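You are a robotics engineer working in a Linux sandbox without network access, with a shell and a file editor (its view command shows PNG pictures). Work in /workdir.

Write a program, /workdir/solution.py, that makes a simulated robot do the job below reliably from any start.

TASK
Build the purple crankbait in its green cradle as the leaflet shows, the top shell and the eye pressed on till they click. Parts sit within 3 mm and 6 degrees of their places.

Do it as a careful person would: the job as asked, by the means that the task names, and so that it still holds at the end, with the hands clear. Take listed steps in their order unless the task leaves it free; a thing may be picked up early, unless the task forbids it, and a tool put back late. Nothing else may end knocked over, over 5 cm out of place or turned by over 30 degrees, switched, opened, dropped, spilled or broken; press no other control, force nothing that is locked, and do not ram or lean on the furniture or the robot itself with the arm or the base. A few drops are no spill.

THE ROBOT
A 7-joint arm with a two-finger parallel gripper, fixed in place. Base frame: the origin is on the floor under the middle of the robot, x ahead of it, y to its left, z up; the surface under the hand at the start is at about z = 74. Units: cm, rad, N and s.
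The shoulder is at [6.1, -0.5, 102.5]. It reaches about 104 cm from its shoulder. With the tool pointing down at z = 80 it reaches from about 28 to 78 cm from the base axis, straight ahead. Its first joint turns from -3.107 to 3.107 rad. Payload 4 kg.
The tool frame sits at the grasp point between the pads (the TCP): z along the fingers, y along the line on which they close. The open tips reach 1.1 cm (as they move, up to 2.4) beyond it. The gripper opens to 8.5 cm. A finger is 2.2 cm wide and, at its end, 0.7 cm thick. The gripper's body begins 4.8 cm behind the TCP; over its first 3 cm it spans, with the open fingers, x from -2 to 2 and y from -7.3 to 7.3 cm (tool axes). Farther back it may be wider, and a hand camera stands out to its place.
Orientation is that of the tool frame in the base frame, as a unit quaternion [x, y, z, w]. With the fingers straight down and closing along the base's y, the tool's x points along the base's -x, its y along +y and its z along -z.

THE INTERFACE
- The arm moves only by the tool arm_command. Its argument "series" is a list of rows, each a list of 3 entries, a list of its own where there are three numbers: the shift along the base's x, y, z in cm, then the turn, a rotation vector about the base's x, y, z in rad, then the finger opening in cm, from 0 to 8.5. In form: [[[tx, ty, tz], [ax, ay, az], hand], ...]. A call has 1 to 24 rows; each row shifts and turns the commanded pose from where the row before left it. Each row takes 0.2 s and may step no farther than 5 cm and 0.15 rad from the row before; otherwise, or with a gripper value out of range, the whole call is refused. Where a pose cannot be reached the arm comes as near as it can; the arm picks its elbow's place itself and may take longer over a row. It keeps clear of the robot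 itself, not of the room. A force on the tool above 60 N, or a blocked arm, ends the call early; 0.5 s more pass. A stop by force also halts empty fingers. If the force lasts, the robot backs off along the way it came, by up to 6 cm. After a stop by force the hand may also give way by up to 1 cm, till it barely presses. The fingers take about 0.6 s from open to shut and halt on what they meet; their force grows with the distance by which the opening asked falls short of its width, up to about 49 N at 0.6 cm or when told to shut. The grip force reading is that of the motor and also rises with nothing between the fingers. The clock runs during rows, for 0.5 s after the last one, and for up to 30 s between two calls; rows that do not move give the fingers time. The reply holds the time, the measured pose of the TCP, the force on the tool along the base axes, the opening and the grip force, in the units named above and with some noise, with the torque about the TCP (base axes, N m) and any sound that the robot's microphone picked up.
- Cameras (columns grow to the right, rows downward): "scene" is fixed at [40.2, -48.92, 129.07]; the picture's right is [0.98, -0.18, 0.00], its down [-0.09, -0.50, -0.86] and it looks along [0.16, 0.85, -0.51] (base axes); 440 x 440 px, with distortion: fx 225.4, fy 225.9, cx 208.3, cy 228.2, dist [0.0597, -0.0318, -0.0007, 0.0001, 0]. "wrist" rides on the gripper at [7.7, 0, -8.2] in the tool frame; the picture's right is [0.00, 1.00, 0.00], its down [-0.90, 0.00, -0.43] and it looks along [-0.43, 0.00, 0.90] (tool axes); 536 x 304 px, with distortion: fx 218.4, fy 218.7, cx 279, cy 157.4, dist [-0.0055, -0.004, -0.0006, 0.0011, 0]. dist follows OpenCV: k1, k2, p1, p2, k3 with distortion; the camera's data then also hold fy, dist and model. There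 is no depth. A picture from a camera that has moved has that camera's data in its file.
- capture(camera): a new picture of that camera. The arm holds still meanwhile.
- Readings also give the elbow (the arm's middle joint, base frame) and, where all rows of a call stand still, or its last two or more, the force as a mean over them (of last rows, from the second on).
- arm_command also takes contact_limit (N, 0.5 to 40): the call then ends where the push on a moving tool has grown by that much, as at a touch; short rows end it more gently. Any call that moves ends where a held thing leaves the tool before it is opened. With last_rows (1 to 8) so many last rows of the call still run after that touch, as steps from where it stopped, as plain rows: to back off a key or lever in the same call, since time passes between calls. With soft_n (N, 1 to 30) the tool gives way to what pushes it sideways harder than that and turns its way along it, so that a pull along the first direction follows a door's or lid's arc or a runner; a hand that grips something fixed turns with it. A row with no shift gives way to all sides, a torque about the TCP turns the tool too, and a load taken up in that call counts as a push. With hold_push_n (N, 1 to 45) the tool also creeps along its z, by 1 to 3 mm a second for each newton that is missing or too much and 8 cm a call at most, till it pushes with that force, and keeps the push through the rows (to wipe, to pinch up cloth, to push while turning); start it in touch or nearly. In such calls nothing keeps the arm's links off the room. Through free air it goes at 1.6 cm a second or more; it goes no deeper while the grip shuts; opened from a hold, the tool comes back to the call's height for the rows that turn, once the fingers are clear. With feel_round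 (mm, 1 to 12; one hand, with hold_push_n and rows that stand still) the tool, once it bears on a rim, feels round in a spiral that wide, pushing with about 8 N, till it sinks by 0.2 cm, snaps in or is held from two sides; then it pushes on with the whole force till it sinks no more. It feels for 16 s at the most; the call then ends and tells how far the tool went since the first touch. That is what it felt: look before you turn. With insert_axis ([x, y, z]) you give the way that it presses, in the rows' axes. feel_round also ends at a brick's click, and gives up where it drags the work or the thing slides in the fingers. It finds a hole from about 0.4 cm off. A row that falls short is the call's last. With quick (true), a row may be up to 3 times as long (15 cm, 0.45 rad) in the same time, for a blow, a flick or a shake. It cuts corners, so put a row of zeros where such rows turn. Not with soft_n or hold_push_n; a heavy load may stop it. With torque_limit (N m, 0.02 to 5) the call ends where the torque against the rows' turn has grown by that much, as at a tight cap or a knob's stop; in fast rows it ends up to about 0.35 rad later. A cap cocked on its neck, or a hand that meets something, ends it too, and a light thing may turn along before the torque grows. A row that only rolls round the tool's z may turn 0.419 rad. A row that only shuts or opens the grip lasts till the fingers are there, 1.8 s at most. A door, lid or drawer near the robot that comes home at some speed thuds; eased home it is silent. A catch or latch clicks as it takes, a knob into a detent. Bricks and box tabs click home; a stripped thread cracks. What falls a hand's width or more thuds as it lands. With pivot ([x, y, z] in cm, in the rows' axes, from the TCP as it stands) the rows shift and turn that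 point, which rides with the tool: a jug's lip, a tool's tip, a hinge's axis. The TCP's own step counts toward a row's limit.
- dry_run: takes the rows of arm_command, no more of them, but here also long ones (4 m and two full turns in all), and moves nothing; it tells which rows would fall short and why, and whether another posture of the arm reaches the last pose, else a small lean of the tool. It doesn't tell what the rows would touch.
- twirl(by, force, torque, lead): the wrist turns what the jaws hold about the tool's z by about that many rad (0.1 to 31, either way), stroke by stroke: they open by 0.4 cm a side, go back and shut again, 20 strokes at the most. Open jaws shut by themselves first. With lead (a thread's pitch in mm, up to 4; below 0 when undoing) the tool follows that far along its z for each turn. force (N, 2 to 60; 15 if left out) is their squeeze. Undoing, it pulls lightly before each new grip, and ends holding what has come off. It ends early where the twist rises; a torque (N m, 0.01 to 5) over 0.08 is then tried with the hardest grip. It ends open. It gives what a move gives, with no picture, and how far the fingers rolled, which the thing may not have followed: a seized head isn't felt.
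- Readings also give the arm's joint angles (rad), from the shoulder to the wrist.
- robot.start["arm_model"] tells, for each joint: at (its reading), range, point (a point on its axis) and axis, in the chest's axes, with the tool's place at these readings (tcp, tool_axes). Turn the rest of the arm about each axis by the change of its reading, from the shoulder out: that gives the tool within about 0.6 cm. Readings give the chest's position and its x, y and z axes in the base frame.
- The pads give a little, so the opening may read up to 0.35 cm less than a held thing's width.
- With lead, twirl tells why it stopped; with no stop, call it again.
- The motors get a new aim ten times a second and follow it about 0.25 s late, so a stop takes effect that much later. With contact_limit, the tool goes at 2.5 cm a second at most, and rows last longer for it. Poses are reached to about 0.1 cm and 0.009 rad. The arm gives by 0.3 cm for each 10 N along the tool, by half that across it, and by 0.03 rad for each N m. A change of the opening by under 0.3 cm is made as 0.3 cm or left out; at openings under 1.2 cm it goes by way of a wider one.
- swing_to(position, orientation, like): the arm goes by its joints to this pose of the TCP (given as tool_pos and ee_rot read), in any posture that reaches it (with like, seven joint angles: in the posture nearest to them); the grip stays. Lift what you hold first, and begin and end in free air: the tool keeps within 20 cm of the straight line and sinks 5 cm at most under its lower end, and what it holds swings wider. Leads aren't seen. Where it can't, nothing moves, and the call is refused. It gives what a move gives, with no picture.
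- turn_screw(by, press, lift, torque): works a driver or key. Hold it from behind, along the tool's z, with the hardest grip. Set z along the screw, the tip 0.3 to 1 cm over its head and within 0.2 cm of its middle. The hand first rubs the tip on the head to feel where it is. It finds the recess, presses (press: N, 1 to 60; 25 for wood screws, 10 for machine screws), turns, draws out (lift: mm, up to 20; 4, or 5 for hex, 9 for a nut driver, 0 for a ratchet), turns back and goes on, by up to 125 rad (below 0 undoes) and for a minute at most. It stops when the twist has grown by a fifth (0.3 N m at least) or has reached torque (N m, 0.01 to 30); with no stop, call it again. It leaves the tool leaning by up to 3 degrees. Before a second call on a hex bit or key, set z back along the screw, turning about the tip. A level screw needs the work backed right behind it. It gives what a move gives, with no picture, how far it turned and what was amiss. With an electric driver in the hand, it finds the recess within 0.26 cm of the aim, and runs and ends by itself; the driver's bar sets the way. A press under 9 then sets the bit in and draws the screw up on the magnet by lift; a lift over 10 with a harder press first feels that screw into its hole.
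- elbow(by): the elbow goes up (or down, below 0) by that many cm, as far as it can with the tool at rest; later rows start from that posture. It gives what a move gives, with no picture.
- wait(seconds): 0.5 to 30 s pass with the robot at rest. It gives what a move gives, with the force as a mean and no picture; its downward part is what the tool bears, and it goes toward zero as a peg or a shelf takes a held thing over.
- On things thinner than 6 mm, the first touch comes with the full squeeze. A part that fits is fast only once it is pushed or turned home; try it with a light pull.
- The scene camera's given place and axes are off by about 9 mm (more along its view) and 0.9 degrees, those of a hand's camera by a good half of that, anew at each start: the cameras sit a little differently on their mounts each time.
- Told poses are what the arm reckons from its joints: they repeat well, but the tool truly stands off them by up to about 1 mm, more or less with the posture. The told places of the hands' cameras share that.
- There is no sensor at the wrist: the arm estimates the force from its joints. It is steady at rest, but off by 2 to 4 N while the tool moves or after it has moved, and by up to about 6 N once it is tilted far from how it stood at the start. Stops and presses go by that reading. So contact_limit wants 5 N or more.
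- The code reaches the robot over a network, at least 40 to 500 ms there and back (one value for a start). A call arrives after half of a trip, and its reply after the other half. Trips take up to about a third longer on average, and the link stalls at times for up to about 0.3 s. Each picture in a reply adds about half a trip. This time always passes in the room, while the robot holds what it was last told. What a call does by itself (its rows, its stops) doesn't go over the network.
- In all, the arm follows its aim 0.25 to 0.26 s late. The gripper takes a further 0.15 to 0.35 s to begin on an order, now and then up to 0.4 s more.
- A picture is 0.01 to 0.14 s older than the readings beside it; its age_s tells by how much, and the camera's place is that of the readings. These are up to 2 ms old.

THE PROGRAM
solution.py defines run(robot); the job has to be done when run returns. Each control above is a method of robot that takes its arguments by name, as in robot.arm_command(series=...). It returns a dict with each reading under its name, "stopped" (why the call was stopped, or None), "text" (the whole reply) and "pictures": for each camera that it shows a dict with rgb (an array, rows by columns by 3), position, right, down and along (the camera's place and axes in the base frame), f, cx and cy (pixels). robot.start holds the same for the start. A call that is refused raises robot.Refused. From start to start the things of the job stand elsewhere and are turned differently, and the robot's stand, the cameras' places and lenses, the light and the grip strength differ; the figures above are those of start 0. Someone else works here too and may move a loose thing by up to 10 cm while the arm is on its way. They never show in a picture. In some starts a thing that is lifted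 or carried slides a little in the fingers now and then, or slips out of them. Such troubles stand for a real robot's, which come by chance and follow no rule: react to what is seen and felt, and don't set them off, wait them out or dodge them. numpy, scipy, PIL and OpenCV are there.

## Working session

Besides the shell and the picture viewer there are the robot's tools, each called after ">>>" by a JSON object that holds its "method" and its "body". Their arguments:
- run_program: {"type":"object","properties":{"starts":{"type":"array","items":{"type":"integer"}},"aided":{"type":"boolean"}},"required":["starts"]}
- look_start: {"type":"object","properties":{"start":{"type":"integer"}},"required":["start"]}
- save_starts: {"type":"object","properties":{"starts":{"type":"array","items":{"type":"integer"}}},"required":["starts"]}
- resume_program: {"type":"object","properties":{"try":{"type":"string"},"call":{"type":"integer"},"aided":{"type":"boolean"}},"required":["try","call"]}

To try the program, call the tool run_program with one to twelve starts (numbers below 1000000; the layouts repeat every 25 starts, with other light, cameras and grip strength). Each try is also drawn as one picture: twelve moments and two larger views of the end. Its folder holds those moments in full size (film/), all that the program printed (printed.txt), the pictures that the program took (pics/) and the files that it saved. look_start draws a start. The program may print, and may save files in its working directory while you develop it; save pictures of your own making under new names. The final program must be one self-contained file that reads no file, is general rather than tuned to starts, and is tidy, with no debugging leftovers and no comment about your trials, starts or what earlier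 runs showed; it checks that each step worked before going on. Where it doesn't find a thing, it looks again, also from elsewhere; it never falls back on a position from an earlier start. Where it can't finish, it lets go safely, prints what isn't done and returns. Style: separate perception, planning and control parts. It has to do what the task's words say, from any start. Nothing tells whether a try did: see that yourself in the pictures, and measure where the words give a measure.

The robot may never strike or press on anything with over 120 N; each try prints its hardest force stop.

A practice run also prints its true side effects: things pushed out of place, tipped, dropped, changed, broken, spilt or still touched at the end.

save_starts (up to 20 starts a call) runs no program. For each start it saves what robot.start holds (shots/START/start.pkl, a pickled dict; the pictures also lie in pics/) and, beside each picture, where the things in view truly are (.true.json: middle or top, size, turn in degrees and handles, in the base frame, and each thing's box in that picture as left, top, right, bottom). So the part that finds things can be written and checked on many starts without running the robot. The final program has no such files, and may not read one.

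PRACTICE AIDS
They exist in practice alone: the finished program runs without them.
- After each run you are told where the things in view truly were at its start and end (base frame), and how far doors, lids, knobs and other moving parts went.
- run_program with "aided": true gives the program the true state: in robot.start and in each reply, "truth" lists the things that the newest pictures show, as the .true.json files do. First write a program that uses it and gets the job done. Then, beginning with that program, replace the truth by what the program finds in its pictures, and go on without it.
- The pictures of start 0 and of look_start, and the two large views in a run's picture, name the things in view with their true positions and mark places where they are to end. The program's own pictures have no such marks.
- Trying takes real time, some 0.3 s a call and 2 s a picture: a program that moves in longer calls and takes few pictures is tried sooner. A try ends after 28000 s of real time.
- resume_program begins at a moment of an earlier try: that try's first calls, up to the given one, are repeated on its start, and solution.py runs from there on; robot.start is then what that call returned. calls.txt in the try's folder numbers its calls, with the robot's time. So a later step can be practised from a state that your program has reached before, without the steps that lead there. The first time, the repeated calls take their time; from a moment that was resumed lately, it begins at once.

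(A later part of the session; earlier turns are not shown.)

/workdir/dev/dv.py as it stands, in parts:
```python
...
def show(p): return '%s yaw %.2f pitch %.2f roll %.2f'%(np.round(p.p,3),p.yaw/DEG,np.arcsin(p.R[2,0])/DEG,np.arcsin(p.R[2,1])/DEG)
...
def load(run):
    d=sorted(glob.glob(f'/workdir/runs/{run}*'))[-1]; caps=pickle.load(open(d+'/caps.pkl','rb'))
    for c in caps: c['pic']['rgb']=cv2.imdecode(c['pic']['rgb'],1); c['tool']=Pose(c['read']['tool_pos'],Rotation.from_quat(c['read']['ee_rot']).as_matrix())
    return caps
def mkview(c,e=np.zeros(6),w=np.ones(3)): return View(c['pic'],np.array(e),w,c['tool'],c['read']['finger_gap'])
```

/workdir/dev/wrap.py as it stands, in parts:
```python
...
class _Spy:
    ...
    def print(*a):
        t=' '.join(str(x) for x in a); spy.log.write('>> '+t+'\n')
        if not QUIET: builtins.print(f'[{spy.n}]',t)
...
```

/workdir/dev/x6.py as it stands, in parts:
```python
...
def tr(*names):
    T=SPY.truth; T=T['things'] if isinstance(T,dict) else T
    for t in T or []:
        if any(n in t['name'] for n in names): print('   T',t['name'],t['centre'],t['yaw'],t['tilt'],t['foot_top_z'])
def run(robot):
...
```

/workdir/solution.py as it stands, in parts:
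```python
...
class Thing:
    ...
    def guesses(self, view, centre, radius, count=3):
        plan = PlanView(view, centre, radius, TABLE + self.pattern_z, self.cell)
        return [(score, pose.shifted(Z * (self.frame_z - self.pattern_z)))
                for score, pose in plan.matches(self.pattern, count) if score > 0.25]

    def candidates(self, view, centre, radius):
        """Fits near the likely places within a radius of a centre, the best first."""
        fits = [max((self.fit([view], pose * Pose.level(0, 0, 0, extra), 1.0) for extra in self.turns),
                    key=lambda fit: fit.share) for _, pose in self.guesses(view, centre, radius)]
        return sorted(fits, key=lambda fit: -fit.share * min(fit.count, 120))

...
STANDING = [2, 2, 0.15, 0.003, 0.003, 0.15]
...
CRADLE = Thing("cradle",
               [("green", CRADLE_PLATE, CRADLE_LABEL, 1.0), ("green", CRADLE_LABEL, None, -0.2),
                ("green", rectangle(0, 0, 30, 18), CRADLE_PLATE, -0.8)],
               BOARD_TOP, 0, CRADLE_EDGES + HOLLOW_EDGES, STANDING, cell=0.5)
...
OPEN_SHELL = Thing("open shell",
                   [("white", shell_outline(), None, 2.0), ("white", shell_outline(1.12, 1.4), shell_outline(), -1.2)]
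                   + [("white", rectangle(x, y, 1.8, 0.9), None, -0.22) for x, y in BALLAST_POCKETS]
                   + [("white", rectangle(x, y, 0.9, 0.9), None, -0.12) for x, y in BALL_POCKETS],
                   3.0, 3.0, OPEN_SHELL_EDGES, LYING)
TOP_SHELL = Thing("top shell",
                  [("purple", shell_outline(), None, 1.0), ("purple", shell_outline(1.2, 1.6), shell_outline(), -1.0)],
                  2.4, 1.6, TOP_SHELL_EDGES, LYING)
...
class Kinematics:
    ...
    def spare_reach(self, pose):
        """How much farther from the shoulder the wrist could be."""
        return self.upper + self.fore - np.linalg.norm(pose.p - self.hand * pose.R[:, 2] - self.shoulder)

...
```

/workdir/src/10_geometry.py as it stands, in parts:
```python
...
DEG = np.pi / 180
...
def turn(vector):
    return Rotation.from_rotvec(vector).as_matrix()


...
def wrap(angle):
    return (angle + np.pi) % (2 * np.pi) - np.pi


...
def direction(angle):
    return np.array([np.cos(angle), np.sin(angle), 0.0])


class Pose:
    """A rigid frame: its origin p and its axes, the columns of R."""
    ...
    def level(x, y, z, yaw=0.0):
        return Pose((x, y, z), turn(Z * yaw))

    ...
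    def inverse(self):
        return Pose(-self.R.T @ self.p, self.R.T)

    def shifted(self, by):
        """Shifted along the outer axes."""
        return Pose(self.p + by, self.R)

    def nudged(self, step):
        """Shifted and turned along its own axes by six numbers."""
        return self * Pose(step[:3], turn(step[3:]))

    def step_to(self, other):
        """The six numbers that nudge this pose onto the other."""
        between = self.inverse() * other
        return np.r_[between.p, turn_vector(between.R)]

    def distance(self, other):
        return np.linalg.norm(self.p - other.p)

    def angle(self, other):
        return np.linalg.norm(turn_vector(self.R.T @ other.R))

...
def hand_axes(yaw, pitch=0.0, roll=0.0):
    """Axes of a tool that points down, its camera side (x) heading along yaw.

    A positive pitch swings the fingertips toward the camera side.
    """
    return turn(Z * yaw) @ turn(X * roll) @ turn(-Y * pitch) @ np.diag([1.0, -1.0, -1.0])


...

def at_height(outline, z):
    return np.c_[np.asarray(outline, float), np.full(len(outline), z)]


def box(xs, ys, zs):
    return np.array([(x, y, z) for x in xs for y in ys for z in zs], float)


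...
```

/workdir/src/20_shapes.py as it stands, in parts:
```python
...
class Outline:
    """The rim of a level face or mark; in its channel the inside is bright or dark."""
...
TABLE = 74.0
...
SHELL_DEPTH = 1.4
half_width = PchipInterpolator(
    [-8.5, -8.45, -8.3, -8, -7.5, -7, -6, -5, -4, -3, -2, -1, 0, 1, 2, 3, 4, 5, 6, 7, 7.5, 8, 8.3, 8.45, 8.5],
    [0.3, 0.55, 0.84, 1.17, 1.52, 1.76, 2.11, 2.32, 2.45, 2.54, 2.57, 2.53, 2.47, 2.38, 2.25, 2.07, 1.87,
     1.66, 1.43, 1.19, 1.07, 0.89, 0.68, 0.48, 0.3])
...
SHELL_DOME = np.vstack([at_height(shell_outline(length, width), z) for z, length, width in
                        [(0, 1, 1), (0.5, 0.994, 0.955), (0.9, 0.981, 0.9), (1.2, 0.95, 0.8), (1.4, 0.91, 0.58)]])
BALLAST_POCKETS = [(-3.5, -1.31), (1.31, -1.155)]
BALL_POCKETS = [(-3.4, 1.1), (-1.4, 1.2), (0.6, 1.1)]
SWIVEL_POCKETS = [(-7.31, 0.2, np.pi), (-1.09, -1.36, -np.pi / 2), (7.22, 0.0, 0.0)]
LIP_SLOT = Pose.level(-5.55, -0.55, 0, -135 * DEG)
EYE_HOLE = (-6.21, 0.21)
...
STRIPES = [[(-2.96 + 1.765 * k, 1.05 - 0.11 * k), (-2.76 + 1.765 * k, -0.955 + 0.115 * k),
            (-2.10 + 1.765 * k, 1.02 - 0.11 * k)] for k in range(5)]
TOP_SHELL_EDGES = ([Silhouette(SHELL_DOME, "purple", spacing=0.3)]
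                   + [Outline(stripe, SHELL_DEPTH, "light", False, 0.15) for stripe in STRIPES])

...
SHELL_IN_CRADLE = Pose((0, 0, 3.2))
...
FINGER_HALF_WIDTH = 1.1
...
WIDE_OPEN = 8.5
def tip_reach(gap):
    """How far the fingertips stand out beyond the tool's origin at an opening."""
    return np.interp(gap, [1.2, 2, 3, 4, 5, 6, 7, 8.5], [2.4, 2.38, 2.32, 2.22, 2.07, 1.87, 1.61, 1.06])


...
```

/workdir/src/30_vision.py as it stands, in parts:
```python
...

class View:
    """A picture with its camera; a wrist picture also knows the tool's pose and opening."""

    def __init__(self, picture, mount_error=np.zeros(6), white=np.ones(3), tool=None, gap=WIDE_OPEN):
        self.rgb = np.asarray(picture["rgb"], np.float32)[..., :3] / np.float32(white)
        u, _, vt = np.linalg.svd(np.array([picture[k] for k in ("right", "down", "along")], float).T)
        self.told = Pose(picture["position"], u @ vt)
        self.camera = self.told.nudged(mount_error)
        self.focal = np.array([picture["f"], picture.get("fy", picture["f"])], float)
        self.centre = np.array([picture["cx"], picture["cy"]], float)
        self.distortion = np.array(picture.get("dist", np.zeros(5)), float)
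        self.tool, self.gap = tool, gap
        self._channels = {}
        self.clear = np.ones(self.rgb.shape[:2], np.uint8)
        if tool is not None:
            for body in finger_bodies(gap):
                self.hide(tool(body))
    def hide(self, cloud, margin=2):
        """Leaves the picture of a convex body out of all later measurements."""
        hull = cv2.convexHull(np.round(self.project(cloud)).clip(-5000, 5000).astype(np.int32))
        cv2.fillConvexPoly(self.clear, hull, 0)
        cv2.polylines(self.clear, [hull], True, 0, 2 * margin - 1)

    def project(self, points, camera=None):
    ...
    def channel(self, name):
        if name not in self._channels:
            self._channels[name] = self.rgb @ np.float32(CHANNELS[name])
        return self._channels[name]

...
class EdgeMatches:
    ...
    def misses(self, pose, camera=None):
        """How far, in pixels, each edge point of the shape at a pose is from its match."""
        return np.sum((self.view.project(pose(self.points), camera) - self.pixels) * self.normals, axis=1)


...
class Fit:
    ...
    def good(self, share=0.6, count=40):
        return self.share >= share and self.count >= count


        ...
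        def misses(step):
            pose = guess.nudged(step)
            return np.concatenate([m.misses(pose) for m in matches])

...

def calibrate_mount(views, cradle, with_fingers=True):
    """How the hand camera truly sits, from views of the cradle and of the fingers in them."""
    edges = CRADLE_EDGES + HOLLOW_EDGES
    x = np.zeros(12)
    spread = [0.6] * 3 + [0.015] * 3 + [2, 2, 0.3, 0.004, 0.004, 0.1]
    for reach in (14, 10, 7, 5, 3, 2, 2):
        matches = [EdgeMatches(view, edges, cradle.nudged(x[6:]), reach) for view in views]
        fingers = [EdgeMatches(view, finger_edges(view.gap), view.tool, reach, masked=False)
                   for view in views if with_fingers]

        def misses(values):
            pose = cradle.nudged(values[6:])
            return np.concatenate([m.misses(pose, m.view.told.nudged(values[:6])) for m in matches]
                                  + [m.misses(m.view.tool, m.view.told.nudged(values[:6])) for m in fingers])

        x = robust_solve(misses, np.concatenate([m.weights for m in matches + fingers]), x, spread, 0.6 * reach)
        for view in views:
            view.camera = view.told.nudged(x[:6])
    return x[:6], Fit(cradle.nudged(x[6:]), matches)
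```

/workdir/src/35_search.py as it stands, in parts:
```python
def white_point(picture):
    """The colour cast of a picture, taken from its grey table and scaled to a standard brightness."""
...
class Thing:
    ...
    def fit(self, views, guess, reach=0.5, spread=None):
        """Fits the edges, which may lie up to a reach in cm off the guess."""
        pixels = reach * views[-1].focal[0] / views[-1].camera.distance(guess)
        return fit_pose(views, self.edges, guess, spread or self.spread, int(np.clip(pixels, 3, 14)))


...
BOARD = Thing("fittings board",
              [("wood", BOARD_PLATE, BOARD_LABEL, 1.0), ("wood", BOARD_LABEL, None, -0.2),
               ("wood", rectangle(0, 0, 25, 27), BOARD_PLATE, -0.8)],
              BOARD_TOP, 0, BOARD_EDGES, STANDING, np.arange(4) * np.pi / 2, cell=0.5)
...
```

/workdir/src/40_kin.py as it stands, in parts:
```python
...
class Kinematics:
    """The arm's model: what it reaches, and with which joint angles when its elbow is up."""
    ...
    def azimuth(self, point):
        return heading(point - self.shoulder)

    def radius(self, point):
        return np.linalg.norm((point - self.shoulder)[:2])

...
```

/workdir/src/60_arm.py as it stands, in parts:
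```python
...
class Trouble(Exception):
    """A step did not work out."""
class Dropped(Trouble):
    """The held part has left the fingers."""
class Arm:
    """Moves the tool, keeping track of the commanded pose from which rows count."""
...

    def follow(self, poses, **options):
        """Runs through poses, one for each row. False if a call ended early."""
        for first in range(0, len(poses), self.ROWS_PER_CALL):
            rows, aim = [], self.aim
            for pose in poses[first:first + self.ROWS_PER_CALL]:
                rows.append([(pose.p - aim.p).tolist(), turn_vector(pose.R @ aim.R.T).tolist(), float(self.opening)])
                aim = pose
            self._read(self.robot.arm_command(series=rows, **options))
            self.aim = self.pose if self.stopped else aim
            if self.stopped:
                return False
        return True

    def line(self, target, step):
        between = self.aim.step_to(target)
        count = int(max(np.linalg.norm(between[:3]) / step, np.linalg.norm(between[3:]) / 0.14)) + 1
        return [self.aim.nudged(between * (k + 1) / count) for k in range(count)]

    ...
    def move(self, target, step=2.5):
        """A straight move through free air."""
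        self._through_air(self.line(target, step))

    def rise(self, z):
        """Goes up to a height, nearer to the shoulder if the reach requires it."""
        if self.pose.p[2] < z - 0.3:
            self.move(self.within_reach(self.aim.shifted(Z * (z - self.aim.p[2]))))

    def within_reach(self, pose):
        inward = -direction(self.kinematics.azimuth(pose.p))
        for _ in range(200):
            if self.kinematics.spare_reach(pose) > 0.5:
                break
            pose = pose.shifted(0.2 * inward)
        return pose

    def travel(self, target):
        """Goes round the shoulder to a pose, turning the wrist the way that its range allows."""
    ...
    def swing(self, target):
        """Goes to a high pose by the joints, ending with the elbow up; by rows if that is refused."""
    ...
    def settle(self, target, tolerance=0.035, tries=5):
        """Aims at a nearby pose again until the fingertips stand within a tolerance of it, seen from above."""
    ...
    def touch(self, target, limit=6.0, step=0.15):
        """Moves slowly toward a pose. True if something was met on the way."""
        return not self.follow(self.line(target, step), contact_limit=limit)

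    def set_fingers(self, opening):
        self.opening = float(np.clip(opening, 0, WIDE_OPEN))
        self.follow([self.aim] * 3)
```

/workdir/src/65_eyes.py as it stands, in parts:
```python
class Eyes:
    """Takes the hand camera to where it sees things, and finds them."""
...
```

View /tmp/v/a.png

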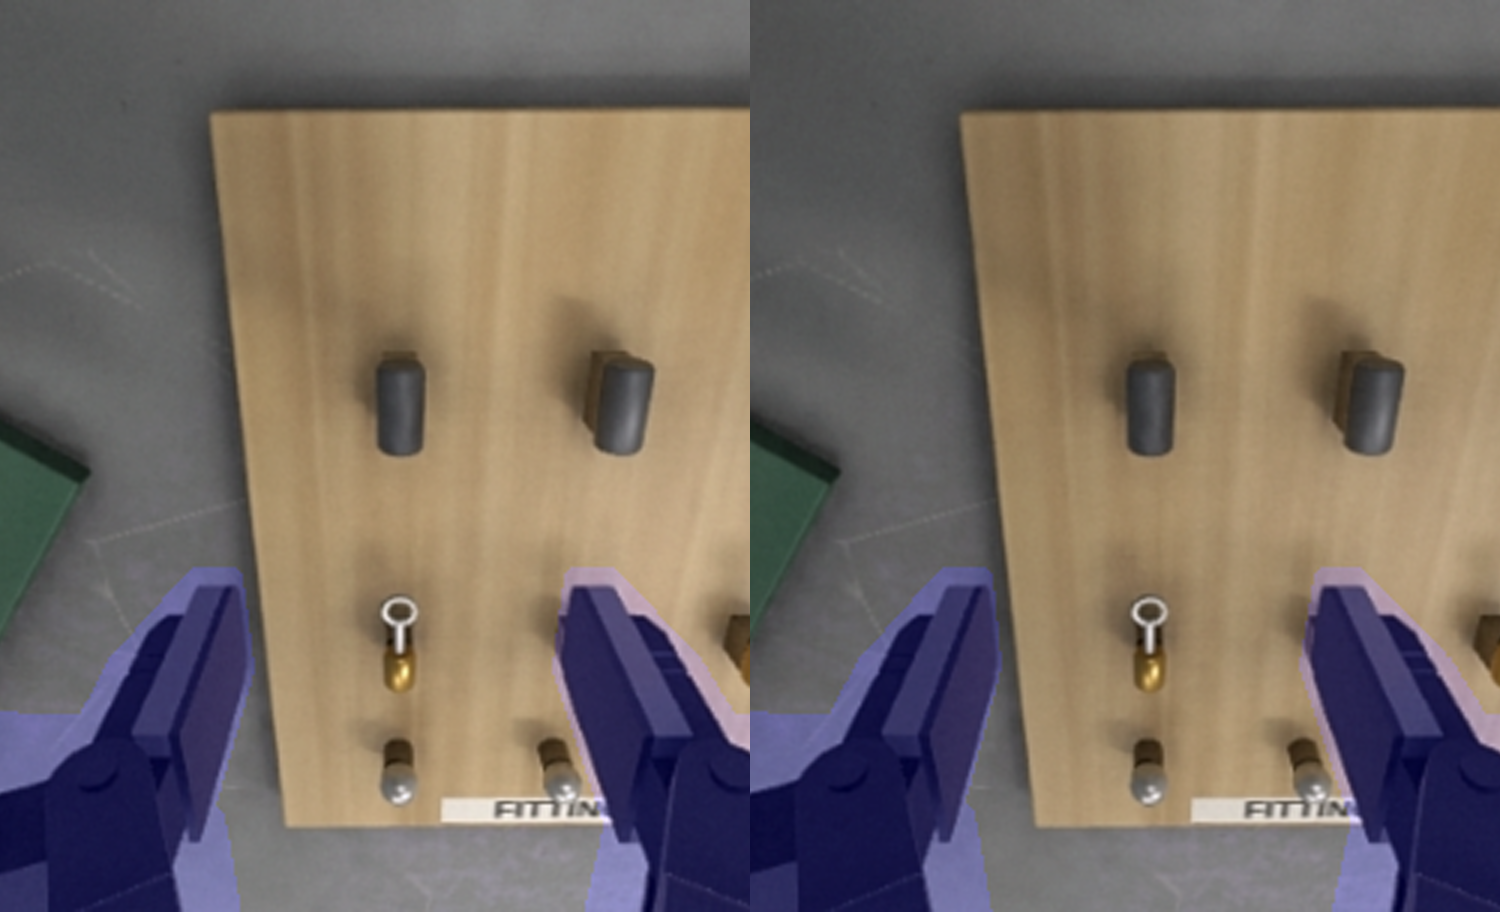

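```bash
cd /workdir && cat > /tmp/q.py <<'EOF'
exec(open('/workdir/dev/dv.py').read())
caps=load('009_start21'); E=[-0.3504,-0.2455,-0.2217,-0.0027,0.0018,0.0007]
w=white_point(caps[0]['pic'])
g=Pose.level(55.6,-33.4,74,-81.6*DEG)
def reg(a,b,box):
    x0,x1,y0,y1=box; M=np.eye(2,3,dtype=np.float32)
    _,M=cv2.findTransformECC(a[y0:y1,x0:x1].copy(),b[y0:y1,x0:x1].copy(),M,cv2.MOTION_TRANSLATION,(3,100,1e-6),None,5); return M[:,2]
v0=mkview(caps[0],E,w); f0=BOARD.fit([v0],g); P0=f0.pose((-6,1,2.6))
rows=[]
for c in caps:
    v=mkview(c,E,w); f=BOARD.fit([v],g)
    rows.append(np.r_[reg(v0.channel('light'),v.channel('light'),(255,320,100,250)),v.project(f.pose((-6,1,2.6)))-v0.project(P0),v.project(P0)-v0.project(P0),v.project(P0,(v.tool*Eyes.MOUNT).nudged(np.array(E)))-v0.project(P0)])
A=np.array(rows); A-=A.mean(0); A*=np.linalg.norm(v0.camera.p-P0)/218; print('ecc | fit | told | tool');print(A[:48:2]); print('cmd',A[:,:2].std(0),'fit',(A[:,:2]-A[:,2:4]).std(0),'told',(A[:,:2]-A[:,4:6]).std(0),'tool',(A[:,:2]-A[:,6:8]).std(0))
EOF
python /tmp/q.py
```

```text
ecc | fit | told | tool
[[ 0.047 -0.003  0.046 -0.004  0.035  0.017  0.062  0.009]
 [-0.021  0.01  -0.024  0.012 -0.039  0.039 -0.014  0.023]
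 [-0.003 -0.021 -0.002 -0.022 -0.018  0.002  0.008 -0.013]
 [ 0.003  0.012  0.004  0.018 -0.005  0.033  0.02  -0.004]
 [ 0.02  -0.015  0.022 -0.017  0.006  0.005  0.032 -0.006]
 [-0.046 -0.001 -0.048 -0.002 -0.057  0.028 -0.051  0.002]
 [-0.026  0.029 -0.027  0.03  -0.025  0.015 -0.027  0.009]
 [-0.022  0.018 -0.025  0.02  -0.017  0.015 -0.028  0.023]
 [-0.018  0.017 -0.021  0.018 -0.017  0.009 -0.029  0.017]
 [-0.009  0.01  -0.014  0.011 -0.005  0.003 -0.017  0.01 ]
 [-0.002  0.006 -0.     0.006  0.006 -0.    -0.005  0.008]
 [ 0.002  0.002  0.004  0.004  0.006 -0.006 -0.006  0.003]
 [ 0.012  0.003  0.011 -0.002  0.018 -0.013  0.006 -0.005]
 [ 0.008 -0.01   0.006 -0.012  0.016 -0.016  0.018 -0.006]
 [ 0.014 -0.006  0.015 -0.012  0.026 -0.014  0.004 -0.007]
 [ 0.023 -0.012  0.023 -0.016  0.028 -0.017  0.016 -0.009]
 [ 0.001  0.005 -0.001  0.009  0.003  0.001  0.003  0.007]
 [ 0.014  0.007  0.014  0.011  0.024  0.001  0.003  0.007]
 [ 0.02   0.006  0.025  0.006  0.026 -0.002  0.014 -0.   ]
 [ 0.034 -0.001  0.037  0.002  0.016 -0.004  0.026 -0.002]
 [ 0.029 -0.005  0.033 -0.004  0.016 -0.01   0.024  0.001]
 [-0.035  0.012 -0.035  0.01  -0.018  0.004 -0.039  0.005]
 [-0.014 -0.024 -0.016 -0.023  0.002 -0.029 -0.028 -0.024]
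 [-0.012 -0.022 -0.015 -0.022  0.003 -0.025 -0.018 -0.023]]
cmd [0.022 0.013] fit [0.002 0.003] told [0.01  0.013] tool [0.009 0.007]
```

```bash
cd /workdir && grep '>>' runs/008_start21/log.txt | grep -v -e mount -e gap -e want -e ' T ' | head -60; cat > /tmp/q.py <<'EOF'
exec(open('/workdir/dev/dv.py').read())
for s in list(range(27))+[50]:
    st=pickle.load(open(f'shots/{s}/start.pkl','rb'))
    tool=Pose(st['tool_pos'],Rotation.from_quat(st['ee_rot']).as_matrix()); p=st['pictures']['wrist']
    K=Kinematics(st); T={}
    for c in ('scene','wrist'):
        for t in json.load(open(f'shots/{s}/pics/000_{c}.true.json'))['things']: T[t['name']]=t
    def d(n):
        if n not in T: return '      -       '
        t=T[n]; c=np.array(t['centre']); return '%4.0f r%2.0f y%4.0f'%(K.azimuth(c)/DEG,K.radius(c),wrap(t['yaw']*DEG+np.pi/2-K.azimuth(c))/DEG)+(' t%2d z%.1f'%(t['tilt'],t['centre'][2]-74) if 'lure shell' in n else '')
    print('%2d'%s,np.abs(Eyes.MOUNT.step_to(tool.inverse()*View(p).told)).max().round(2),p['f'],' | '.join(d(n) for n in ('lure cradle','fittings board','shell board','open lure shell','top lure shell','crankbait leaflet')))
EOF
python /tmp/q.py
```

```text
>> CAL [-0.3504, -0.2455, -0.2217, -0.0027, 0.0018, 0.0007] [55.594 -4.783 74.023] y-116.30 p0.08 r-0.09
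>> pick [58.085 24.039 77.122] y-92.87 p0.13 r-0.24 0.99
>> inhand [ 0.058 -0.027  0.026  0.005 -0.002  0.001] 0.9919678714859438
>> cradle [ 0.017  0.015 -0.007 -0.001 -0.001  0.   ] 0.8918918918918919 111
>> touch True [ 0.048 -0.014 -0.071]
>> seated [-0.05   0.096 -0.065  0.002 -0.002  0.002]
>> pick [ 55.607 -33.422  73.938] y-81.58 p0.02 r-0.22 0.98
>> ballast shell [-0.085  0.048 -0.035 -0.001  0.001 -0.001] 0.95 222
>>    touch True [ 0.001 -0.005  0.255]
>> pick [ 55.613 -33.441  73.928] y-81.59 p0.00 r-0.28 0.99
>> ballast shell [-0.017  0.002  0.019 -0.001  0.002 -0.   ] 0.95 195
>>    touch True [0.019 0.036 0.248]
>> pick [ 55.591 -33.433  73.944] y-81.54 p-0.02 r-0.18 0.96
>> rattle shell [ 0.048  0.019 -0.022  0.     0.001  0.004] 0.95 226
>>    touch True [ 0.035 -0.011  0.182]
>> pick [ 55.588 -33.41   73.886] y-81.58 p0.00 r-0.12 0.99
>> rattle shell [-0.026  0.002  0.026  0.     0.001 -0.   ] 0.98 209
>>    touch True [-0.007 -0.045  0.21 ]
>> pick [ 55.589 -33.423  73.879] y-81.59 p0.07 r-0.10 0.99
>> rattle shell [-0.01   0.007  0.027  0.     0.     0.   ] 0.95 194
>>    touch True [ 0.006 -0.014  0.255]
>> pick [ 55.621 -33.433  73.935] y-81.56 p-0.01 r-0.11 0.92
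>> swivel shell [ 0.089 -0.032  0.     0.    -0.004  0.   ] 0.97 126
>>    touch True [0.004 0.019 0.237]
>> pick [ 55.626 -33.427  73.917] y-81.59 p-0.10 r0.03 1.0
>> swivel shell [-0.072  0.006  0.015  0.002 -0.001  0.002] 0.98 289
>>    touch True [ 0.038 -0.026  0.269]
>> pick [ 55.593 -33.423  73.898] y-81.62 p0.04 r-0.01 0.88
>> swivel shell [ 0.04   0.038  0.008 -0.     0.002 -0.005] 0.97 100
>>    touch True [ 0.042 -0.004  0.155]
>> pick [ 55.589 -33.431  73.917] y-81.58 p0.05 r-0.09 1.0
>> lip shell [ 0.101  0.023  0.004 -0.     0.     0.003] 0.89 91
>>    touch True [ 0.042 -0.012  0.688]
>> pick [67.574 23.538 75.687] y-93.01 p0.69 r0.19 0.96
>> inhand [ 0.041 -0.038  0.068  0.116 -0.     0.008] 0.6593886462882096
>> shell [-0.012 -0.055 -0.097  0.    -0.    -0.003] 0.8070175438596491 57
>> touch True [ 0.056 -0.016  0.555] 0
>>     [0.036 0.034 0.325] [-2.1 -0.5 -1.7] 0
>>     [0.056 0.024 0.275] [-3.3 -0.5  2.7] 0
>>     [ 0.106 -0.006  0.245] [-4.8  0.   9.9] 0
>>     [ 0.096 -0.006  0.225] [-4.5  0.2 13.2] 0
>>     [ 0.096 -0.006  0.205] [-6.2  0.2 18.1] 0
>>     [ 0.036  0.084 -0.215] [-4.7  3.  17.5] 0
>> top [-0.082 -0.1    0.05   0.088 -0.016 -0.   ] 0.7078651685393258
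>> pick [ 55.616 -33.406  73.909] y-81.69 p0.08 r-0.06 0.79
>> [59.562  2.422 81.836]
>> touch True [0.063 0.034 0.574] 0
>>     [0.093 0.044 0.564] [-0.7  0.   5. ] 0
>>     [0.093 0.044 0.534] [-1.1  0.6  9.4] 0
>>     [0.083 0.054 0.474] [-3.7  0.3 13.2] 0
>>     [0.153 0.104 0.424] [-4.4  1.  17.7] 0
>>     [ 0.213  0.194 -0.126] [-2.1  2.5 14.3] 0
 0 0.04 218.4   18 r63 y-103 |       -        |       -        |   41 r80 y 132 t 7 z2.7 |   40 r89 y 147 t 7 z1.9 |       -       
 1 0.07 218.4   -6 r48 y  23 |       -        |       -        |   29 r55 y -49 t 0 z2.7 |   26 r63 y 131 t 7 z2.4 |       -       
 2 0.03 218.4  -50 r65 y -14 |  -74 r68 y  23 |       -        |  -21 r59 y -55 t 0 z2.7 |  -27 r67 y -27 t 0 z2.5 |       -       
 3 0.03 218.4  -54 r60 y  83 |  -76 r67 y  28 |       -        |  -28 r50 y-170 t11 z2.5 |  -23 r63 y  12 t 0 z2.5 |       -       
 4 0.05 218.4   23 r65 y  78 |   -1 r60 y -13 |       -        |   54 r84 y 162 t10 z2.3 |   42 r82 y -64 t 0 z2.5 |       -       
 5 0.05 218.4  -53 r61 y 112 |       -        |  -24 r82 y -30 |  -23 r78 y -31 t 0 z2.7 |  -26 r85 y -33 t 0 z2.5 |       -       
 6 0.03 218.4   63 r66 y -95 |   36 r64 y  -4 |       -        |   89 r76 y -51 t 9 z2.2 |   79 r80 y -23 t 0 z2.5 |       -       
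 7 0.05 218.4    8 r62 y -93 |  -11 r64 y   7 |       -        |   34 r70 y-158 t10 z2.6 |   35 r83 y  -3 t 0 z2.5 |       -       
 8 0.06 218.4   -8 r51 y-102 |  -39 r62 y  67 |       -        |   23 r49 y-115 t 0 z2.1 |   17 r62 y -24 t 0 z2.5 |   -3 r78 y   2
 9 0.04 218.4   -2 r59 y 174 |       -        |   27 r56 y -28 |   23 r46 y-130 t 0 z2.1 |   24 r62 y 158 t 0 z2.5 |       -       
10 0.02 218.4   10 r53 y 108 |  -17 r57 y  13 |       -        |   44 r64 y  21 t 7 z2.4 |   29 r64 y -94 t 5 z2.3 |       -       
11 0.04 218.4  -53 r57 y-112 |       -        |       -        |  -22 r54 y-177 t14 z2.6 |  -29 r66 y  -7 t 0 z2.5 |       -       
12 0.05 218.4  -63 r63 y  71 |  -88 r64 y  -1 |       -        |  -41 r83 y 112 t12 z2.5 |  -49 r90 y  88 t 7 z2.4 |       -       
13 0.25 218.4   60 r66 y 156 |   36 r64 y  -0 |       -        |   88 r82 y  72 t10 z2.6 |   79 r85 y -60 t 0 z2.5 |       -       
14 0.05 218.4   -0 r56 y  13 |       -        |   28 r61 y -32 |   40 r59 y -61 t 0 z2.1 |   25 r66 y -29 t 0 z2.5 |    0 r78 y  -0
15 0.02 218.4  -11 r53 y  -4 |       -        |       -        |   27 r62 y -26 t10 z2.5 |   20 r68 y -28 t 0 z2.5 |       -       
16 0.05 218.4   -0 r49 y -89 |       -        |       -        |   21 r61 y  97 t 7 z2.5 |   28 r72 y-103 t 8 z2.3 |       -       
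17 0.04 218.4  -70 r65 y  72 |       -        |       -        |  -44 r73 y -85 t10 z2.4 |  -51 r85 y -33 t 0 z2.5 |       -       
18 0.08 218.4    7 r57 y  85 |  -21 r59 y  20 |       -        |   27 r50 y -99 t 0 z2.1 |   31 r65 y -10 t 0 z2.5 |       -       
19 0.02 218.4  -45 r61 y   0 |       -        |  -22 r68 y -17 |  -15 r63 y-147 t 7 z2.6 |  -23 r73 y -16 t 0 z2.5 |       -       
20 0.05 218.4  -56 r58 y -48 |  -78 r67 y  36 |       -        |  -18 r53 y  88 t 0 z2.1 |  -30 r64 y -23 t 0 z2.5 |       -       
21 0.03 218.4   -6 r50 y -20 |       -        |   23 r62 y -26 |   25 r57 y -28 t 0 z2.7 |   21 r66 y -24 t 0 z2.5 |       -       
22 0.05 218.4    1 r54 y  66 |  -25 r58 y  22 |       -        |   43 r63 y -97 t 0 z2.1 |   33 r50 y-139 t 0 z1.9 |       -       
23 0.05 218.4  -54 r60 y 111 |       -        |  -24 r67 y -39 |  -15 r65 y  89 t14 z2.5 |  -26 r71 y -37 t 0 z2.5 |       -       
24 0.06 218.4   18 r56 y 108 |  -10 r60 y   8 |   41 r66 y -31 |   46 r59 y 179 t 4 z2.5 |   41 r71 y -37 t 0 z2.5 |       -       
25 0.05 218.4   18 r63 y-103 |       -        |       -        |   41 r80 y 132 t 7 z2.7 |   40 r89 y 147 t 7 z1.9 |       -       
26 0.2 218.4   -6 r48 y  23 |  -33 r63 y  41 |       -        |   29 r55 y -49 t 0 z2.7 |   26 r63 y 131 t 7 z2.4 |       -       
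50 0.04 218.4   18 r63 y-103 |       -        |       -        |   41 r80 y 132 t 7 z2.7 |   40 r89 y 147 t 7 z1.9 |       -       
```

```bash
cd /workdir && python - <<'EOF'
import re
def sub(path, old, new):
    s=open(path).read(); assert s.count(old)==1,(path,old,s.count(old)); open(path,'w').write(s.replace(old,new))
sub('src/30_vision.py','''    """A picture with its camera; a wrist picture also knows the tool's pose and opening."""

    def __init__(self, picture, mount_error=np.zeros(6), white=np.ones(3), tool=None, gap=WIDE_OPEN):
        self.rgb = np.asarray(picture["rgb"], np.float32)[..., :3] / np.float32(white)
        u, _, vt = np.linalg.svd(np.array([picture[k] for k in ("right", "down", "along")], float).T)
        self.told = Pose(picture["position"], u @ vt)
        self.camera = self.told.nudged(mount_error)
''','''    """A picture with its camera; the hand camera is placed by the tool's pose and its mount."""

    def __init__(self, picture, white, tool=None, mount=None, gap=WIDE_OPEN):
        self.rgb = np.asarray(picture["rgb"], np.float32)[..., :3] / np.float32(white)
        self.camera = told_camera(picture) if tool is None else tool * mount
''')
sub('src/30_vision.py','''class View:
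''','''def told_camera(picture):
    u, _, vt = np.linalg.svd(np.array([picture[k] for k in ("right", "down", "along")], float).T)
    return Pose(picture["position"], u @ vt)


class View:
''')
sub('src/30_vision.py','def calibrate_mount(views, cradle, with_fingers=True):','def calibrate_mount(views, mount, cradle):')
sub('src/30_vision.py','''view.tool, reach, masked=False)
                   for view in views if with_fingers]''','''view.tool, reach, masked=False) for view in views]''')
sub('src/30_vision.py','''            pose = cradle.nudged(values[6:])
            return np.concatenate([m.misses(pose, m.view.told.nudged(values[:6])) for m in matches]
                                  + [m.misses(m.view.tool, m.view.told.nudged(values[:6])) for m in fingers])
''','''            on_tool, pose = mount.nudged(values[:6]), cradle.nudged(values[6:])
            return np.concatenate([m.misses(pose, m.view.tool * on_tool) for m in matches]
                                  + [m.misses(m.view.tool, m.view.tool * on_tool) for m in fingers])
''')
sub('src/30_vision.py','''            view.camera = view.told.nudged(x[:6])
    return x[:6], Fit''','''            view.camera = view.tool * mount.nudged(x[:6])
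    return mount.nudged(x[:6]), Fit''')
sub('src/20_shapes.py','''[Outline(stripe, SHELL_DEPTH, "light", False, 0.15) for stripe in STRIPES])''','''[Outline(stripe, SHELL_DEPTH, "purple", False, 0.2) for stripe in STRIPES]
                   + [Outline(circle(*EYE_HOLE, 0.29), SHELL_DEPTH, "purple", False, 0.07)])''')
sub('src/10_geometry.py','''def at_height(''','''def circle(x, y, radius):
    return np.array([(x, y) + radius * direction(a)[:2] for a in np.arange(24) * np.pi / 12])


def at_height(''')
sub('dev/dv.py','''def mkview(c,e=np.zeros(6),w=np.ones(3)): return View(c['pic'],np.array(e),w,c['tool'],c['read']['finger_gap'])''',
'''MOUNT0=Pose((7.7, 0, -8.2), turn(-Y * 25.5 * DEG) @ turn(Z * np.pi / 2))
def mkview(c,e=np.zeros(6),w=np.ones(3)): return View(c['pic'],w,c['tool'],MOUNT0.nudged(np.array(e)),c['read']['finger_gap'])''')
sub('src/60_arm.py','''            self.aim = self.pose if self.stopped else aim
''','''            self.aim = self.pose if self.stopped else aim
            self._check_grip()
''')
sub('src/60_arm.py','''    def follow(self''','''    def _check_grip(self):
        if self.held_width is not None and self.gap < self.opening + 0.4 * (self.held_width - self.opening):
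            self.held_width = None
            raise Dropped("the part slipped out of the fingers")

    def follow(self''')
sub('src/60_arm.py','''        self.follow([self.aim] * 3)
''','''        self.follow([self.aim] * 3)

    def grip(self, width, squeeze):
        """Shuts the fingers on a thing of a known width."""
        self.set_fingers(width - squeeze)
        if abs(self.gap - width) > 0.12 + 0.06 * width:
            raise Trouble(f"the fingers shut to {self.gap:.2f} cm on a part {width:.2f} cm wide")
        self.held_width = self.gap

    def release(self, by):
        self.held_width = None
        self.set_fingers(self.gap + by)

    def press(self, most=52.0):
        """Pushes down harder and harder from a touch. True if it clicked."""
        start, clicks, rest = self.aim, self.clicks, self.force[2]
        for _ in range(20):
            if not self.follow([self.aim.shifted(-0.2 * Z)]) or self.clicks > clicks or self.force[2] - rest > most:
                break
        self.follow(self.line(start.shifted(0.5 * Z), 0.8))
        return self.clicks > clicks
''')
EOF
cat > src/37_parts.py <<'EOF'
class Kind:
    """How one kind of fitting is gripped: its width, and the fingertips' place in its frame."""

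    def __init__(self, name, width, tips, depth):
        self.name, self.width, self.tips, self.depth = name, width, np.array(tips, float), depth


BALLAST = Kind("ballast", 1.1, (0, 0, -0.3), 0.55)
BALL = Kind("rattle ball", 1.2, (0, 0, -0.35), 0.6)
SWIVEL = Kind("swivel", 0.9, (0, 0, -0.25), 0.45)
LIP = Kind("diving lip", 0.3, (3.9, 0, 0.0), 0.6)
EYE = Kind("eye", 1.3, (0, 0, -0.1), 0.6)
Q = np.pi / 2
FITTINGS = (
    [(BALLAST, Pose.level(x, 5, 2.65, Q), Pose.level(*p, 0)) for x, p in zip((-6, -1), BALLAST_POCKETS)]
    + [(BALL, Pose.level(x, -7.2, 2.5, Q), Pose.level(*p, 0)) for x, p in zip((-6, -1, 4), BALL_POCKETS)]
    + [(SWIVEL, Pose.level(x, -2.6, 2.55, Q), Pose.level(*p[:2], 0, p[2])) for x, p in zip((-6, -1, 4), SWIVEL_POCKETS)]
    + [(LIP, Pose.level(5.5, 3, 3.2, Q), LIP_SLOT * Pose((0.12, 0, 0)))])
EYE_FITTING = (EYE, Pose.level(8, -5, 2.4, Q), Pose((*EYE_HOLE, SHELL_DEPTH)))


EOF
cat > src/45_plan.py <<'EOF'
def grip_pose(tips, width, yaw=0.0, pitch=0.0, roll=0.0):
    """The tool's pose in a thing's frame, the lowest corner of its fingertips level with a point."""
    axes = hand_axes(yaw, pitch, roll)
    sag = FINGER_HALF_WIDTH * abs(axes[2, 0]) + width / 2 * abs(axes[2, 1])
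    return Pose(tips + sag * Z - tip_reach(width) * axes[:, 2], axes)


class Planner:
    SPARE_REACH = 1.2
    HOVER = 3.5

    def __init__(self, kinematics):
        self.kinematics = kinematics

    def reaches(self, tool):
        return min(self.kinematics.spare_reach(tool.shifted(z * Z)) for z in (0, self.HOVER)) > self.SPARE_REACH

    def strain(self, tool):
        return (abs(self.kinematics.twist(tool)) / np.pi) ** 3 if self.reaches(tool) else np.inf

    def fitting_grip(self, kind, pose, seats):
        options = []
        for yaw in (0, np.pi):
            for pitch in np.arange(-30, 31, 2) * DEG:
                grip = grip_pose(kind.tips - 0.7 * abs(np.sin(pitch)) * Z, kind.width, yaw, pitch)
                for k, seat in enumerate(seats):
                    options.append((self.strain(pose * grip) + self.strain(seat * grip) + 10 * abs(pitch), grip, k))
        cost, grip, k = min(options, key=lambda option: option[0])
        if not np.isfinite(cost):
            raise Trouble(f"the {kind.name} is out of reach")
        return grip, k

    def shell_grips(self, pose, tip_z, seat=None, neighbour=None):
        """(grip, opening) pairs for a shell, the best first: upright ones that also reach a seat, else any."""
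        if seat is None:
            leans = [(s, p, r) for s in range(-35, 36, 7) for p in range(-50, 51, 5) for r in (-8, -4, 0, 4, 8)]
        else:
            leans = [(0, p, 0) for p in range(-6, 7, 2)]
        options = []
        for x in (-2.8, -1.8, -3.8, -0.6, -4.8, 0.6):
            width = 2 * half_width(np.clip(-2.2, x - 1, x + 1))
            for skew, pitch, roll in np.array(leans) * DEG:
                opening = min(WIDE_OPEN, width / np.cos(skew) + 2.2 * abs(np.tan(skew)) + 1.3)
                for yaw in (skew, skew + np.pi):
                    grip = grip_pose(np.array([x, 0, tip_z]), width, yaw, pitch, roll)
                    if not self.reaches(pose * grip):
                        continue
                    cost = self.strain(pose * grip) + (0 if seat is None else self.strain(seat * grip))
                    cost += 0.3 * (x + 2.6) ** 2 + 8 * pitch ** 2 + abs(pitch) + 12 * skew ** 2 + 150 * roll ** 2
                    if neighbour is not None:
                        corners = box((-1.1, 0, 1.1), np.outer((-1, 1), (opening / 2, opening / 2 + 0.9)).ravel(), (tip_reach(width),))
                        xs, ys, _ = (neighbour.inverse() * pose * grip)(corners).T
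                        cost += 10 * np.any((abs(xs) < 8.6) & (abs(ys) < half_width(xs.clip(-8.3, 8.3)) + 0.1))
                    if np.isfinite(cost):
                        options.append((cost, x, grip, width, opening))
        best = {}
        for _, x, *option in sorted(options, key=lambda option: option[0]):
            best.setdefault(x, option)
        return list(best.values())


EOF
cat > src/65_eyes.py <<'EOF'
class Eyes:
    """Takes the hand camera to where it sees things, and finds them."""

    def __init__(self, robot, arm):
        self.robot, self.arm, self.kinematics = robot, arm, arm.kinematics
        self.mount = self.white = None

    def look(self):
        picture = self.robot.capture(camera="wrist")["pictures"]["wrist"]
        if self.mount is None:
            self.mount, self.white = self.arm.pose.inverse() * told_camera(picture), white_point(picture)
        return View(picture, self.white, self.arm.pose, self.mount, self.arm.gap)

    def overview(self, azimuth, radius):
        """A view of the table from high up."""
        self.arm.rise(self.arm.SAFE_Z)
        self.arm.opening = WIDE_OPEN
        place = self.kinematics.place(azimuth, np.clip(radius - 9, 40, 64), TABLE + 27)
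        self.arm.swing(Pose(place, hand_axes(azimuth, 33 * DEG)))
        return self.look()

    def find(self, thing, near, within=40):
        """Searches from high up, first near a point, and takes what two views agree on."""
        azimuth, radius = self.kinematics.azimuth(near), self.kinematics.radius(near)
        for aside, outward in [(0, 0), (0.3, 10), (-0.3, 10), (0, -15), (0.7, 0), (-0.7, 0), (1.2, 0), (-1.2, 0)]:
            view = self.overview(azimuth + aside, radius + outward)
            centre = self.kinematics.place(azimuth + aside, radius + outward, TABLE)
            for fit in thing.candidates(view, centre, within):
                print('   cand', thing.name, show(fit.pose), round(fit.share, 2), fit.count)
                if fit.good(0.55):
                    second = self.overview(self.kinematics.azimuth(fit.pose.p) - 0.12, self.kinematics.radius(fit.pose.p))
                    fit = thing.fit([view, second], fit.pose)
                    print('   both', show(fit.pose), round(fit.share, 2), fit.count)
                    if fit.good():
                        return fit.pose
        raise Trouble(f"the {thing.name} was not found")

    def calibrate(self, cradle):
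        azimuth = self.kinematics.azimuth(cradle.p)
        over = self.kinematics.place(azimuth, self.kinematics.radius(cradle.p) - 2, self.arm.SAFE_Z)
        side = direction(azimuth + np.pi / 2)
        views = [self.look()]
        for shift, twist, pitch in [(-11, 0, 25), (11, 0, 25), (0, 0, 0), (0, 120, 0), (0, -120, 0)]:
            self.arm.swing(Pose(over + shift * side, hand_axes(azimuth + twist * DEG, pitch * DEG)))
            views.append(self.look())
        self.mount, fit = calibrate_mount(views, self.mount, cradle)
        return fit


EOF
cat > dev/x8.py <<'EOF'
def tr(*names):
    for t in SPY.truth or []:
        if any(n in t['name'] for n in names): print('   T',t['name'],t['centre'],t['yaw'],t['tilt'],t['foot_top_z'])
SETTLED=[1,1,0.04,0.002,0.002,0.1]
class Job:
    def __init__(s,robot):
        s.robot=robot; s.arm=Arm(robot); s.eyes=Eyes(robot,s.arm); s.K=s.arm.kinematics; s.plan=Planner(s.K); s.at={}
    def look(s,tag,**kw):
        v=s.eyes.look(); note(tag=tag,mount=s.eyes.mount,white=s.eyes.white,**kw); return v
    def view_pose(s,t,back=2.0,up=3.5):
        return s.arm.within_reach(t.shifted(Z*up-back*direction(t.yaw)))
    def go(s,t,opening):
        s.arm.rise(s.arm.SAFE_Z); s.arm.swing(s.arm.within_reach(t.shifted(Z*(s.arm.SAFE_Z-t.p[2])))); s.arm.opening=opening; s.arm.move(t)
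    def survey(s):
        K=s.K; p=s.robot.start['pictures']['scene']; g=CRADLE.guesses(View(p,white_point(p)),(35,0),80)[0][1]
        v=s.eyes.overview(K.azimuth(g.p),K.radius(g.p)); f=s.eyes.calibrate(CRADLE.candidates(v,g.p,25)[0].pose); s.at[CRADLE]=cr=f.pose
        print('CAL',MOUNT0.step_to(s.eyes.mount).round(4).tolist(),show(cr),f.share)
        az=K.azimuth(cr.p)
        s.at[BOARD]=s.eyes.find(BOARD,K.place(az-.45,62,74),25)
        s.at[TOP_SHELL]=s.eyes.find(TOP_SHELL,K.place(az+.48,K.radius(cr.p)+10,74))
        s.at[OPEN_SHELL]=s.eyes.find(OPEN_SHELL,K.place(az+.52,K.radius(cr.p)+10,74))
    def refit(s,thing,v,spread=None):
        f=thing.fit([v],s.at[thing],0.6,spread); print('   fit',thing.name,s.at[thing].step_to(f.pose),round(f.share,2),f.count)
        if f.good(0.6,25): s.at[thing]=f.pose; note(fit=f.pose); return True
        print('LOST',thing.name); return False
    def carry(s,t):
        s.arm.move(s.arm.within_reach(s.arm.aim.shifted(Z*1.5)),0.5); z=TABLE+11; s.arm.rise(z)
        s.arm.travel(s.arm.within_reach(t.shifted(Z*(z-t.p[2])))); s.arm.move(t)
    def take_shell(s,thing,tip_z,seat,other):
        arm=s.arm; skip=0
        for k in range(8):
            grips=s.plan.shell_grips(s.at[thing],tip_z,seat,other); direct=len(grips)>skip
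            if not direct: grips=s.plan.shell_grips(s.at[thing],tip_z-.15,None,other)
            G,w,op=grips[skip%len(grips)]; print('grip',thing.name,direct,show(G),op)
            s.go(s.view_pose(s.at[thing]*G,2,4),op)
            if not s.refit(thing,s.look('pick '+thing.name)):
                s.at[thing]=s.eyes.find(thing,s.at[thing].p); continue
            t=s.at[thing]*G; arm.move(t.nudged(np.r_[0,0,-2.5,0,0,0]))
            if arm.touch(t,7,0.4) and arm.pose.distance(t)>0.2:
                print('EARLY',arm.pose.distance(t)); skip+=1; arm.move(arm.aim.nudged(np.r_[0,0,-2,0,0,0])); continue
            try: arm.grip(w,0.9)
            except Trouble as e:
                print('GRIP',e); arm.set_fingers(op); continue
            H=arm.pose.inverse()*s.at[thing]
            skew=wrap(2*G.yaw)/2; pivot=G(Z*tip_reach(w))*[1,0,0]; H=H*Pose(pivot,turn(Z*skew))*Pose(-pivot)
            s.look('gripped '+thing.name,H=H)
            if direct: return H
            az=s.K.azimuth(s.at[thing].p)
            spot=min((Pose.level(*s.K.place(az,52,TABLE+(1.4 if thing is OPEN_SHELL else 0)),az+a) for a in (0,np.pi)),key=lambda P:P.angle(s.at[thing]))
            s.carry((spot*H.inverse()).shifted(Z*4)); H=s.inhand(thing,H,1.0); t=spot*H.inverse(); arm.move(t.shifted(Z*2.5))
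            print('   stage touch',arm.touch(t.shifted(-Z*.8),6,.3),arm.pose.p-t.p); arm.release(1.3); arm.move(arm.aim.nudged(np.r_[0,0,-3,0,0,0])); s.at[thing]=spot; skip=0
        raise Trouble('no shell')
    def inhand(s,thing,H,reach=.6):
        v=s.look('hand '+thing.name,H=H); f=thing.fit([v],s.arm.pose*H,reach,[.5,.2,.3,.03,.1,.1]); H2=s.arm.pose.inverse()*f.pose
        print('   inhand',H.step_to(H2),round(f.share,2),f.count); s.v=v; note(H2=H2); return H2
    def dropped(s,name,e):
        print('DROPPED',name,s.arm.pose.p,s.arm.stopped); p=s.arm.pose.p; s.look('drop '+name); tr(name); s.arm.set_fingers(8.5); s.look('drop '+name); tr(name)
        for da in (0,-.4,.4):
            s.eyes.overview(s.K.azimuth(p)+da,s.K.radius(p)); note(tag='dropover '+name,mount=s.eyes.mount,white=s.eyes.white); tr(name)
    def open_shell(s):
        arm=s.arm; H=s.take_shell(OPEN_SHELL,-0.6,s.at[CRADLE]*SHELL_IN_CRADLE,s.at[TOP_SHELL])
        t=s.at[CRADLE]*SHELL_IN_CRADLE*H.inverse(); s.carry(s.view_pose(t)); H=s.inhand(OPEN_SHELL,H)
        s.v.hide((arm.pose*H)(SHELL_DOME*[1,1,-1]))
        if not s.refit(CRADLE,s.v): raise Trouble('cradle moved')
        arm.move((s.at[CRADLE]*SHELL_IN_CRADLE*H.inverse()).shifted(Z*1.2)); H=s.inhand(OPEN_SHELL,H); t=s.at[CRADLE]*SHELL_IN_CRADLE*H.inverse(); arm.settle(t.shifted(Z*1))
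        print('   touch',arm.touch(t.shifted(-Z*.8)),arm.pose.p-t.p); arm.release(1.0); arm.move(arm.aim.shifted(Z*4))
        s.at[OPEN_SHELL]=s.at[CRADLE]*SHELL_IN_CRADLE; s.refit(OPEN_SHELL,s.look('seated open shell'),STANDING)
    def fitting(s,kind,home,seat,base):
        arm=s.arm
        seats=[seat*Pose.level(0,0,0,a) for a in ((0,) if kind in(SWIVEL,LIP) else (0,np.pi))]
        for k in range(3):
            G,i=s.plan.fitting_grip(kind,s.at[BOARD]*home,[s.at[base]*x for x in seats]); seat=seats[i]
            s.go(s.view_pose(s.at[BOARD]*home*G,2,4),kind.width+1.3)
            if s.refit(BOARD,s.look('pick '+kind.name,home=home)): break
            s.at[BOARD]=s.eyes.find(BOARD,s.at[BOARD].p,20)
        t=s.at[BOARD]*home*G; print(kind.name,'twist',round(s.K.twist(t),2),round(s.K.twist(s.at[base]*seat*G),2),'pitch',round(180-G.tilt/DEG))
        arm.move(t.shifted(Z*3.2)); arm.settle(t); arm.grip(kind.width,0.4)
        H=arm.pose.inverse()*s.at[BOARD]*home; H.p[1]=0; H.R=G.R.T; s.look('gripped '+kind.name,H=H)
        V=s.view_pose(s.at[base]*seat*H.inverse(),1.0 if kind is not LIP else 0,3.5); s.carry(V)
        if not s.refit(base,s.look('hand '+kind.name,H=H,seat=seat),SETTLED): raise Trouble('base moved')
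        t=s.at[base]*seat*H.inverse(); arm.move(t.shifted(Z*2.5))
        for dy in (0,.06,-.06):
            t2=t.shifted(dy*t.R[:,1]); arm.settle(t2.shifted(Z*(kind.depth+.35)))
            if not dy: s.look('low '+kind.name,H=H,seat=seat)
            r=arm.touch(t2.shifted(-Z*.7)); print('   touch',r,t.step_to(arm.pose)[:3]*[1,1,-1])
            if kind not in (LIP,EYE) or arm.pose.p[2]-t.p[2]<.42: break
        arm.release(.4); arm.move(arm.aim.shifted(Z*2.5),1); arm.move(V); s.refit(base,s.look('seated '+kind.name,seat=seat),SETTLED)
    def press(s,x,y,z,name):
        arm=s.arm; sh=s.at[TOP_SHELL]
        t=min((sh*grip_pose(np.array([x,y,z]),0,a) for a in (0,np.pi)),key=lambda t:t.angle(arm.pose))
        arm.opening=0; arm.move(t.shifted(Z*2.5)); arm.set_fingers(0); arm.move(t.shifted(Z*1.0)); print('   press touch',arm.touch(t.shifted(-Z*.7)),arm.pose.p-t.p)
        print('CLICK',name,arm.press()); print('   after touch',arm.touch(t.shifted(-Z*.7)),arm.pose.p-t.p); arm.move(arm.aim.shifted(Z*2)); arm.opening=6; arm.move(s.view_pose(t))
    def top_shell(s):
        arm=s.arm; H=s.take_shell(TOP_SHELL,0.25,s.at[OPEN_SHELL],None)
        t=s.at[OPEN_SHELL]*H.inverse(); side=min((t.R[:,1],-t.R[:,1]),key=lambda d:s.K.radius(t.p+d)); s.carry(s.view_pose(t,3).shifted(6*side)); H=s.inhand(TOP_SHELL,H)
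        s.v.hide((arm.pose*H)(SHELL_DOME))
        if not s.refit(OPEN_SHELL,s.v,SETTLED): raise Trouble('cradle moved')
        t=s.at[OPEN_SHELL]*H.inverse(); arm.move(t.shifted(Z*3.2)); arm.move(t.shifted(Z*1.4)); H=s.inhand(TOP_SHELL,H); t=s.at[OPEN_SHELL]*H.inverse(); arm.settle(t.shifted(Z*1.2))
        print('   touch',arm.touch(t.shifted(-Z*.7)),arm.pose.p-t.p); s.look('touched top',H=H); arm.release(1.0); arm.move(arm.aim.shifted(Z*4))
        s.at[TOP_SHELL]=s.at[OPEN_SHELL]; s.refit(TOP_SHELL,s.look('laid top'),STANDING); tr('shell','lip','swivel')
        s.press(-0.6,0,1.4,'top'); s.at[TOP_SHELL]=s.at[OPEN_SHELL]; s.refit(TOP_SHELL,s.look('pressed top'),STANDING); tr('shell','lip','swivel')
    def build(s):
        s.survey()
        for k in range(3):
            try: s.open_shell(); break
            except Dropped as e: s.dropped('open',e); s.at[OPEN_SHELL]=s.eyes.find(OPEN_SHELL,s.at[CRADLE].p)
        for kind,home,seat in FITTINGS:
            try: s.fitting(kind,home,seat,OPEN_SHELL)
            except Dropped as e: s.dropped(kind.name,e)
            except Trouble as e: print('TROUBLE',e); s.arm.held_width=None; s.arm.move(s.arm.aim.shifted(Z*4)); s.dropped(kind.name,e)
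        for k in range(3):
            try: s.top_shell(); break
            except Dropped as e: s.dropped('top',e); s.at[TOP_SHELL]=s.eyes.find(TOP_SHELL,s.at[CRADLE].p)
        try:
            s.fitting(*EYE_FITTING,TOP_SHELL); tr('eye'); s.press(*EYE_HOLE,1.9,'eye'); s.look('pressed eye'); tr('eye')
        except Dropped as e: s.dropped('eye',e)
        s.arm.rise(TABLE+22); s.look('end')
MOUNT0=Pose((7.7, 0, -8.2), turn(-Y * 25.5 * DEG) @ turn(Z * np.pi / 2))
def run(robot): Job(robot).build()
EOF
cat >> dev/wrap.py <<'EOF'
def note(**kw): SPY.caps[-1].update({k:(('pose',v.p,v.R) if isinstance(v,Pose) else v) for k,v in kw.items()})
EOF
python - <<'EOF'
s=open('/workdir/dev/dv.py').read()
s=s.replace("    return caps\n","""    for c in caps:
        for k,v in list(c.items()):
            if isinstance(v,tuple) and len(v)==3 and isinstance(v[0],str) and v[0]=='pose': c[k]=Pose(v[1],v[2])
    return caps
def view(c): return View(c['pic'],c['white'],c['tool'],c['mount'],c['read']['finger_gap'])
""")
open('/workdir/dev/dv.py','w').write(s)
EOF
cat src/*.py dev/x8.py dev/wrap.py > solution.py; python -c "import ast;ast.parse(open('solution.py').read())"
```

```text
(no output)
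```

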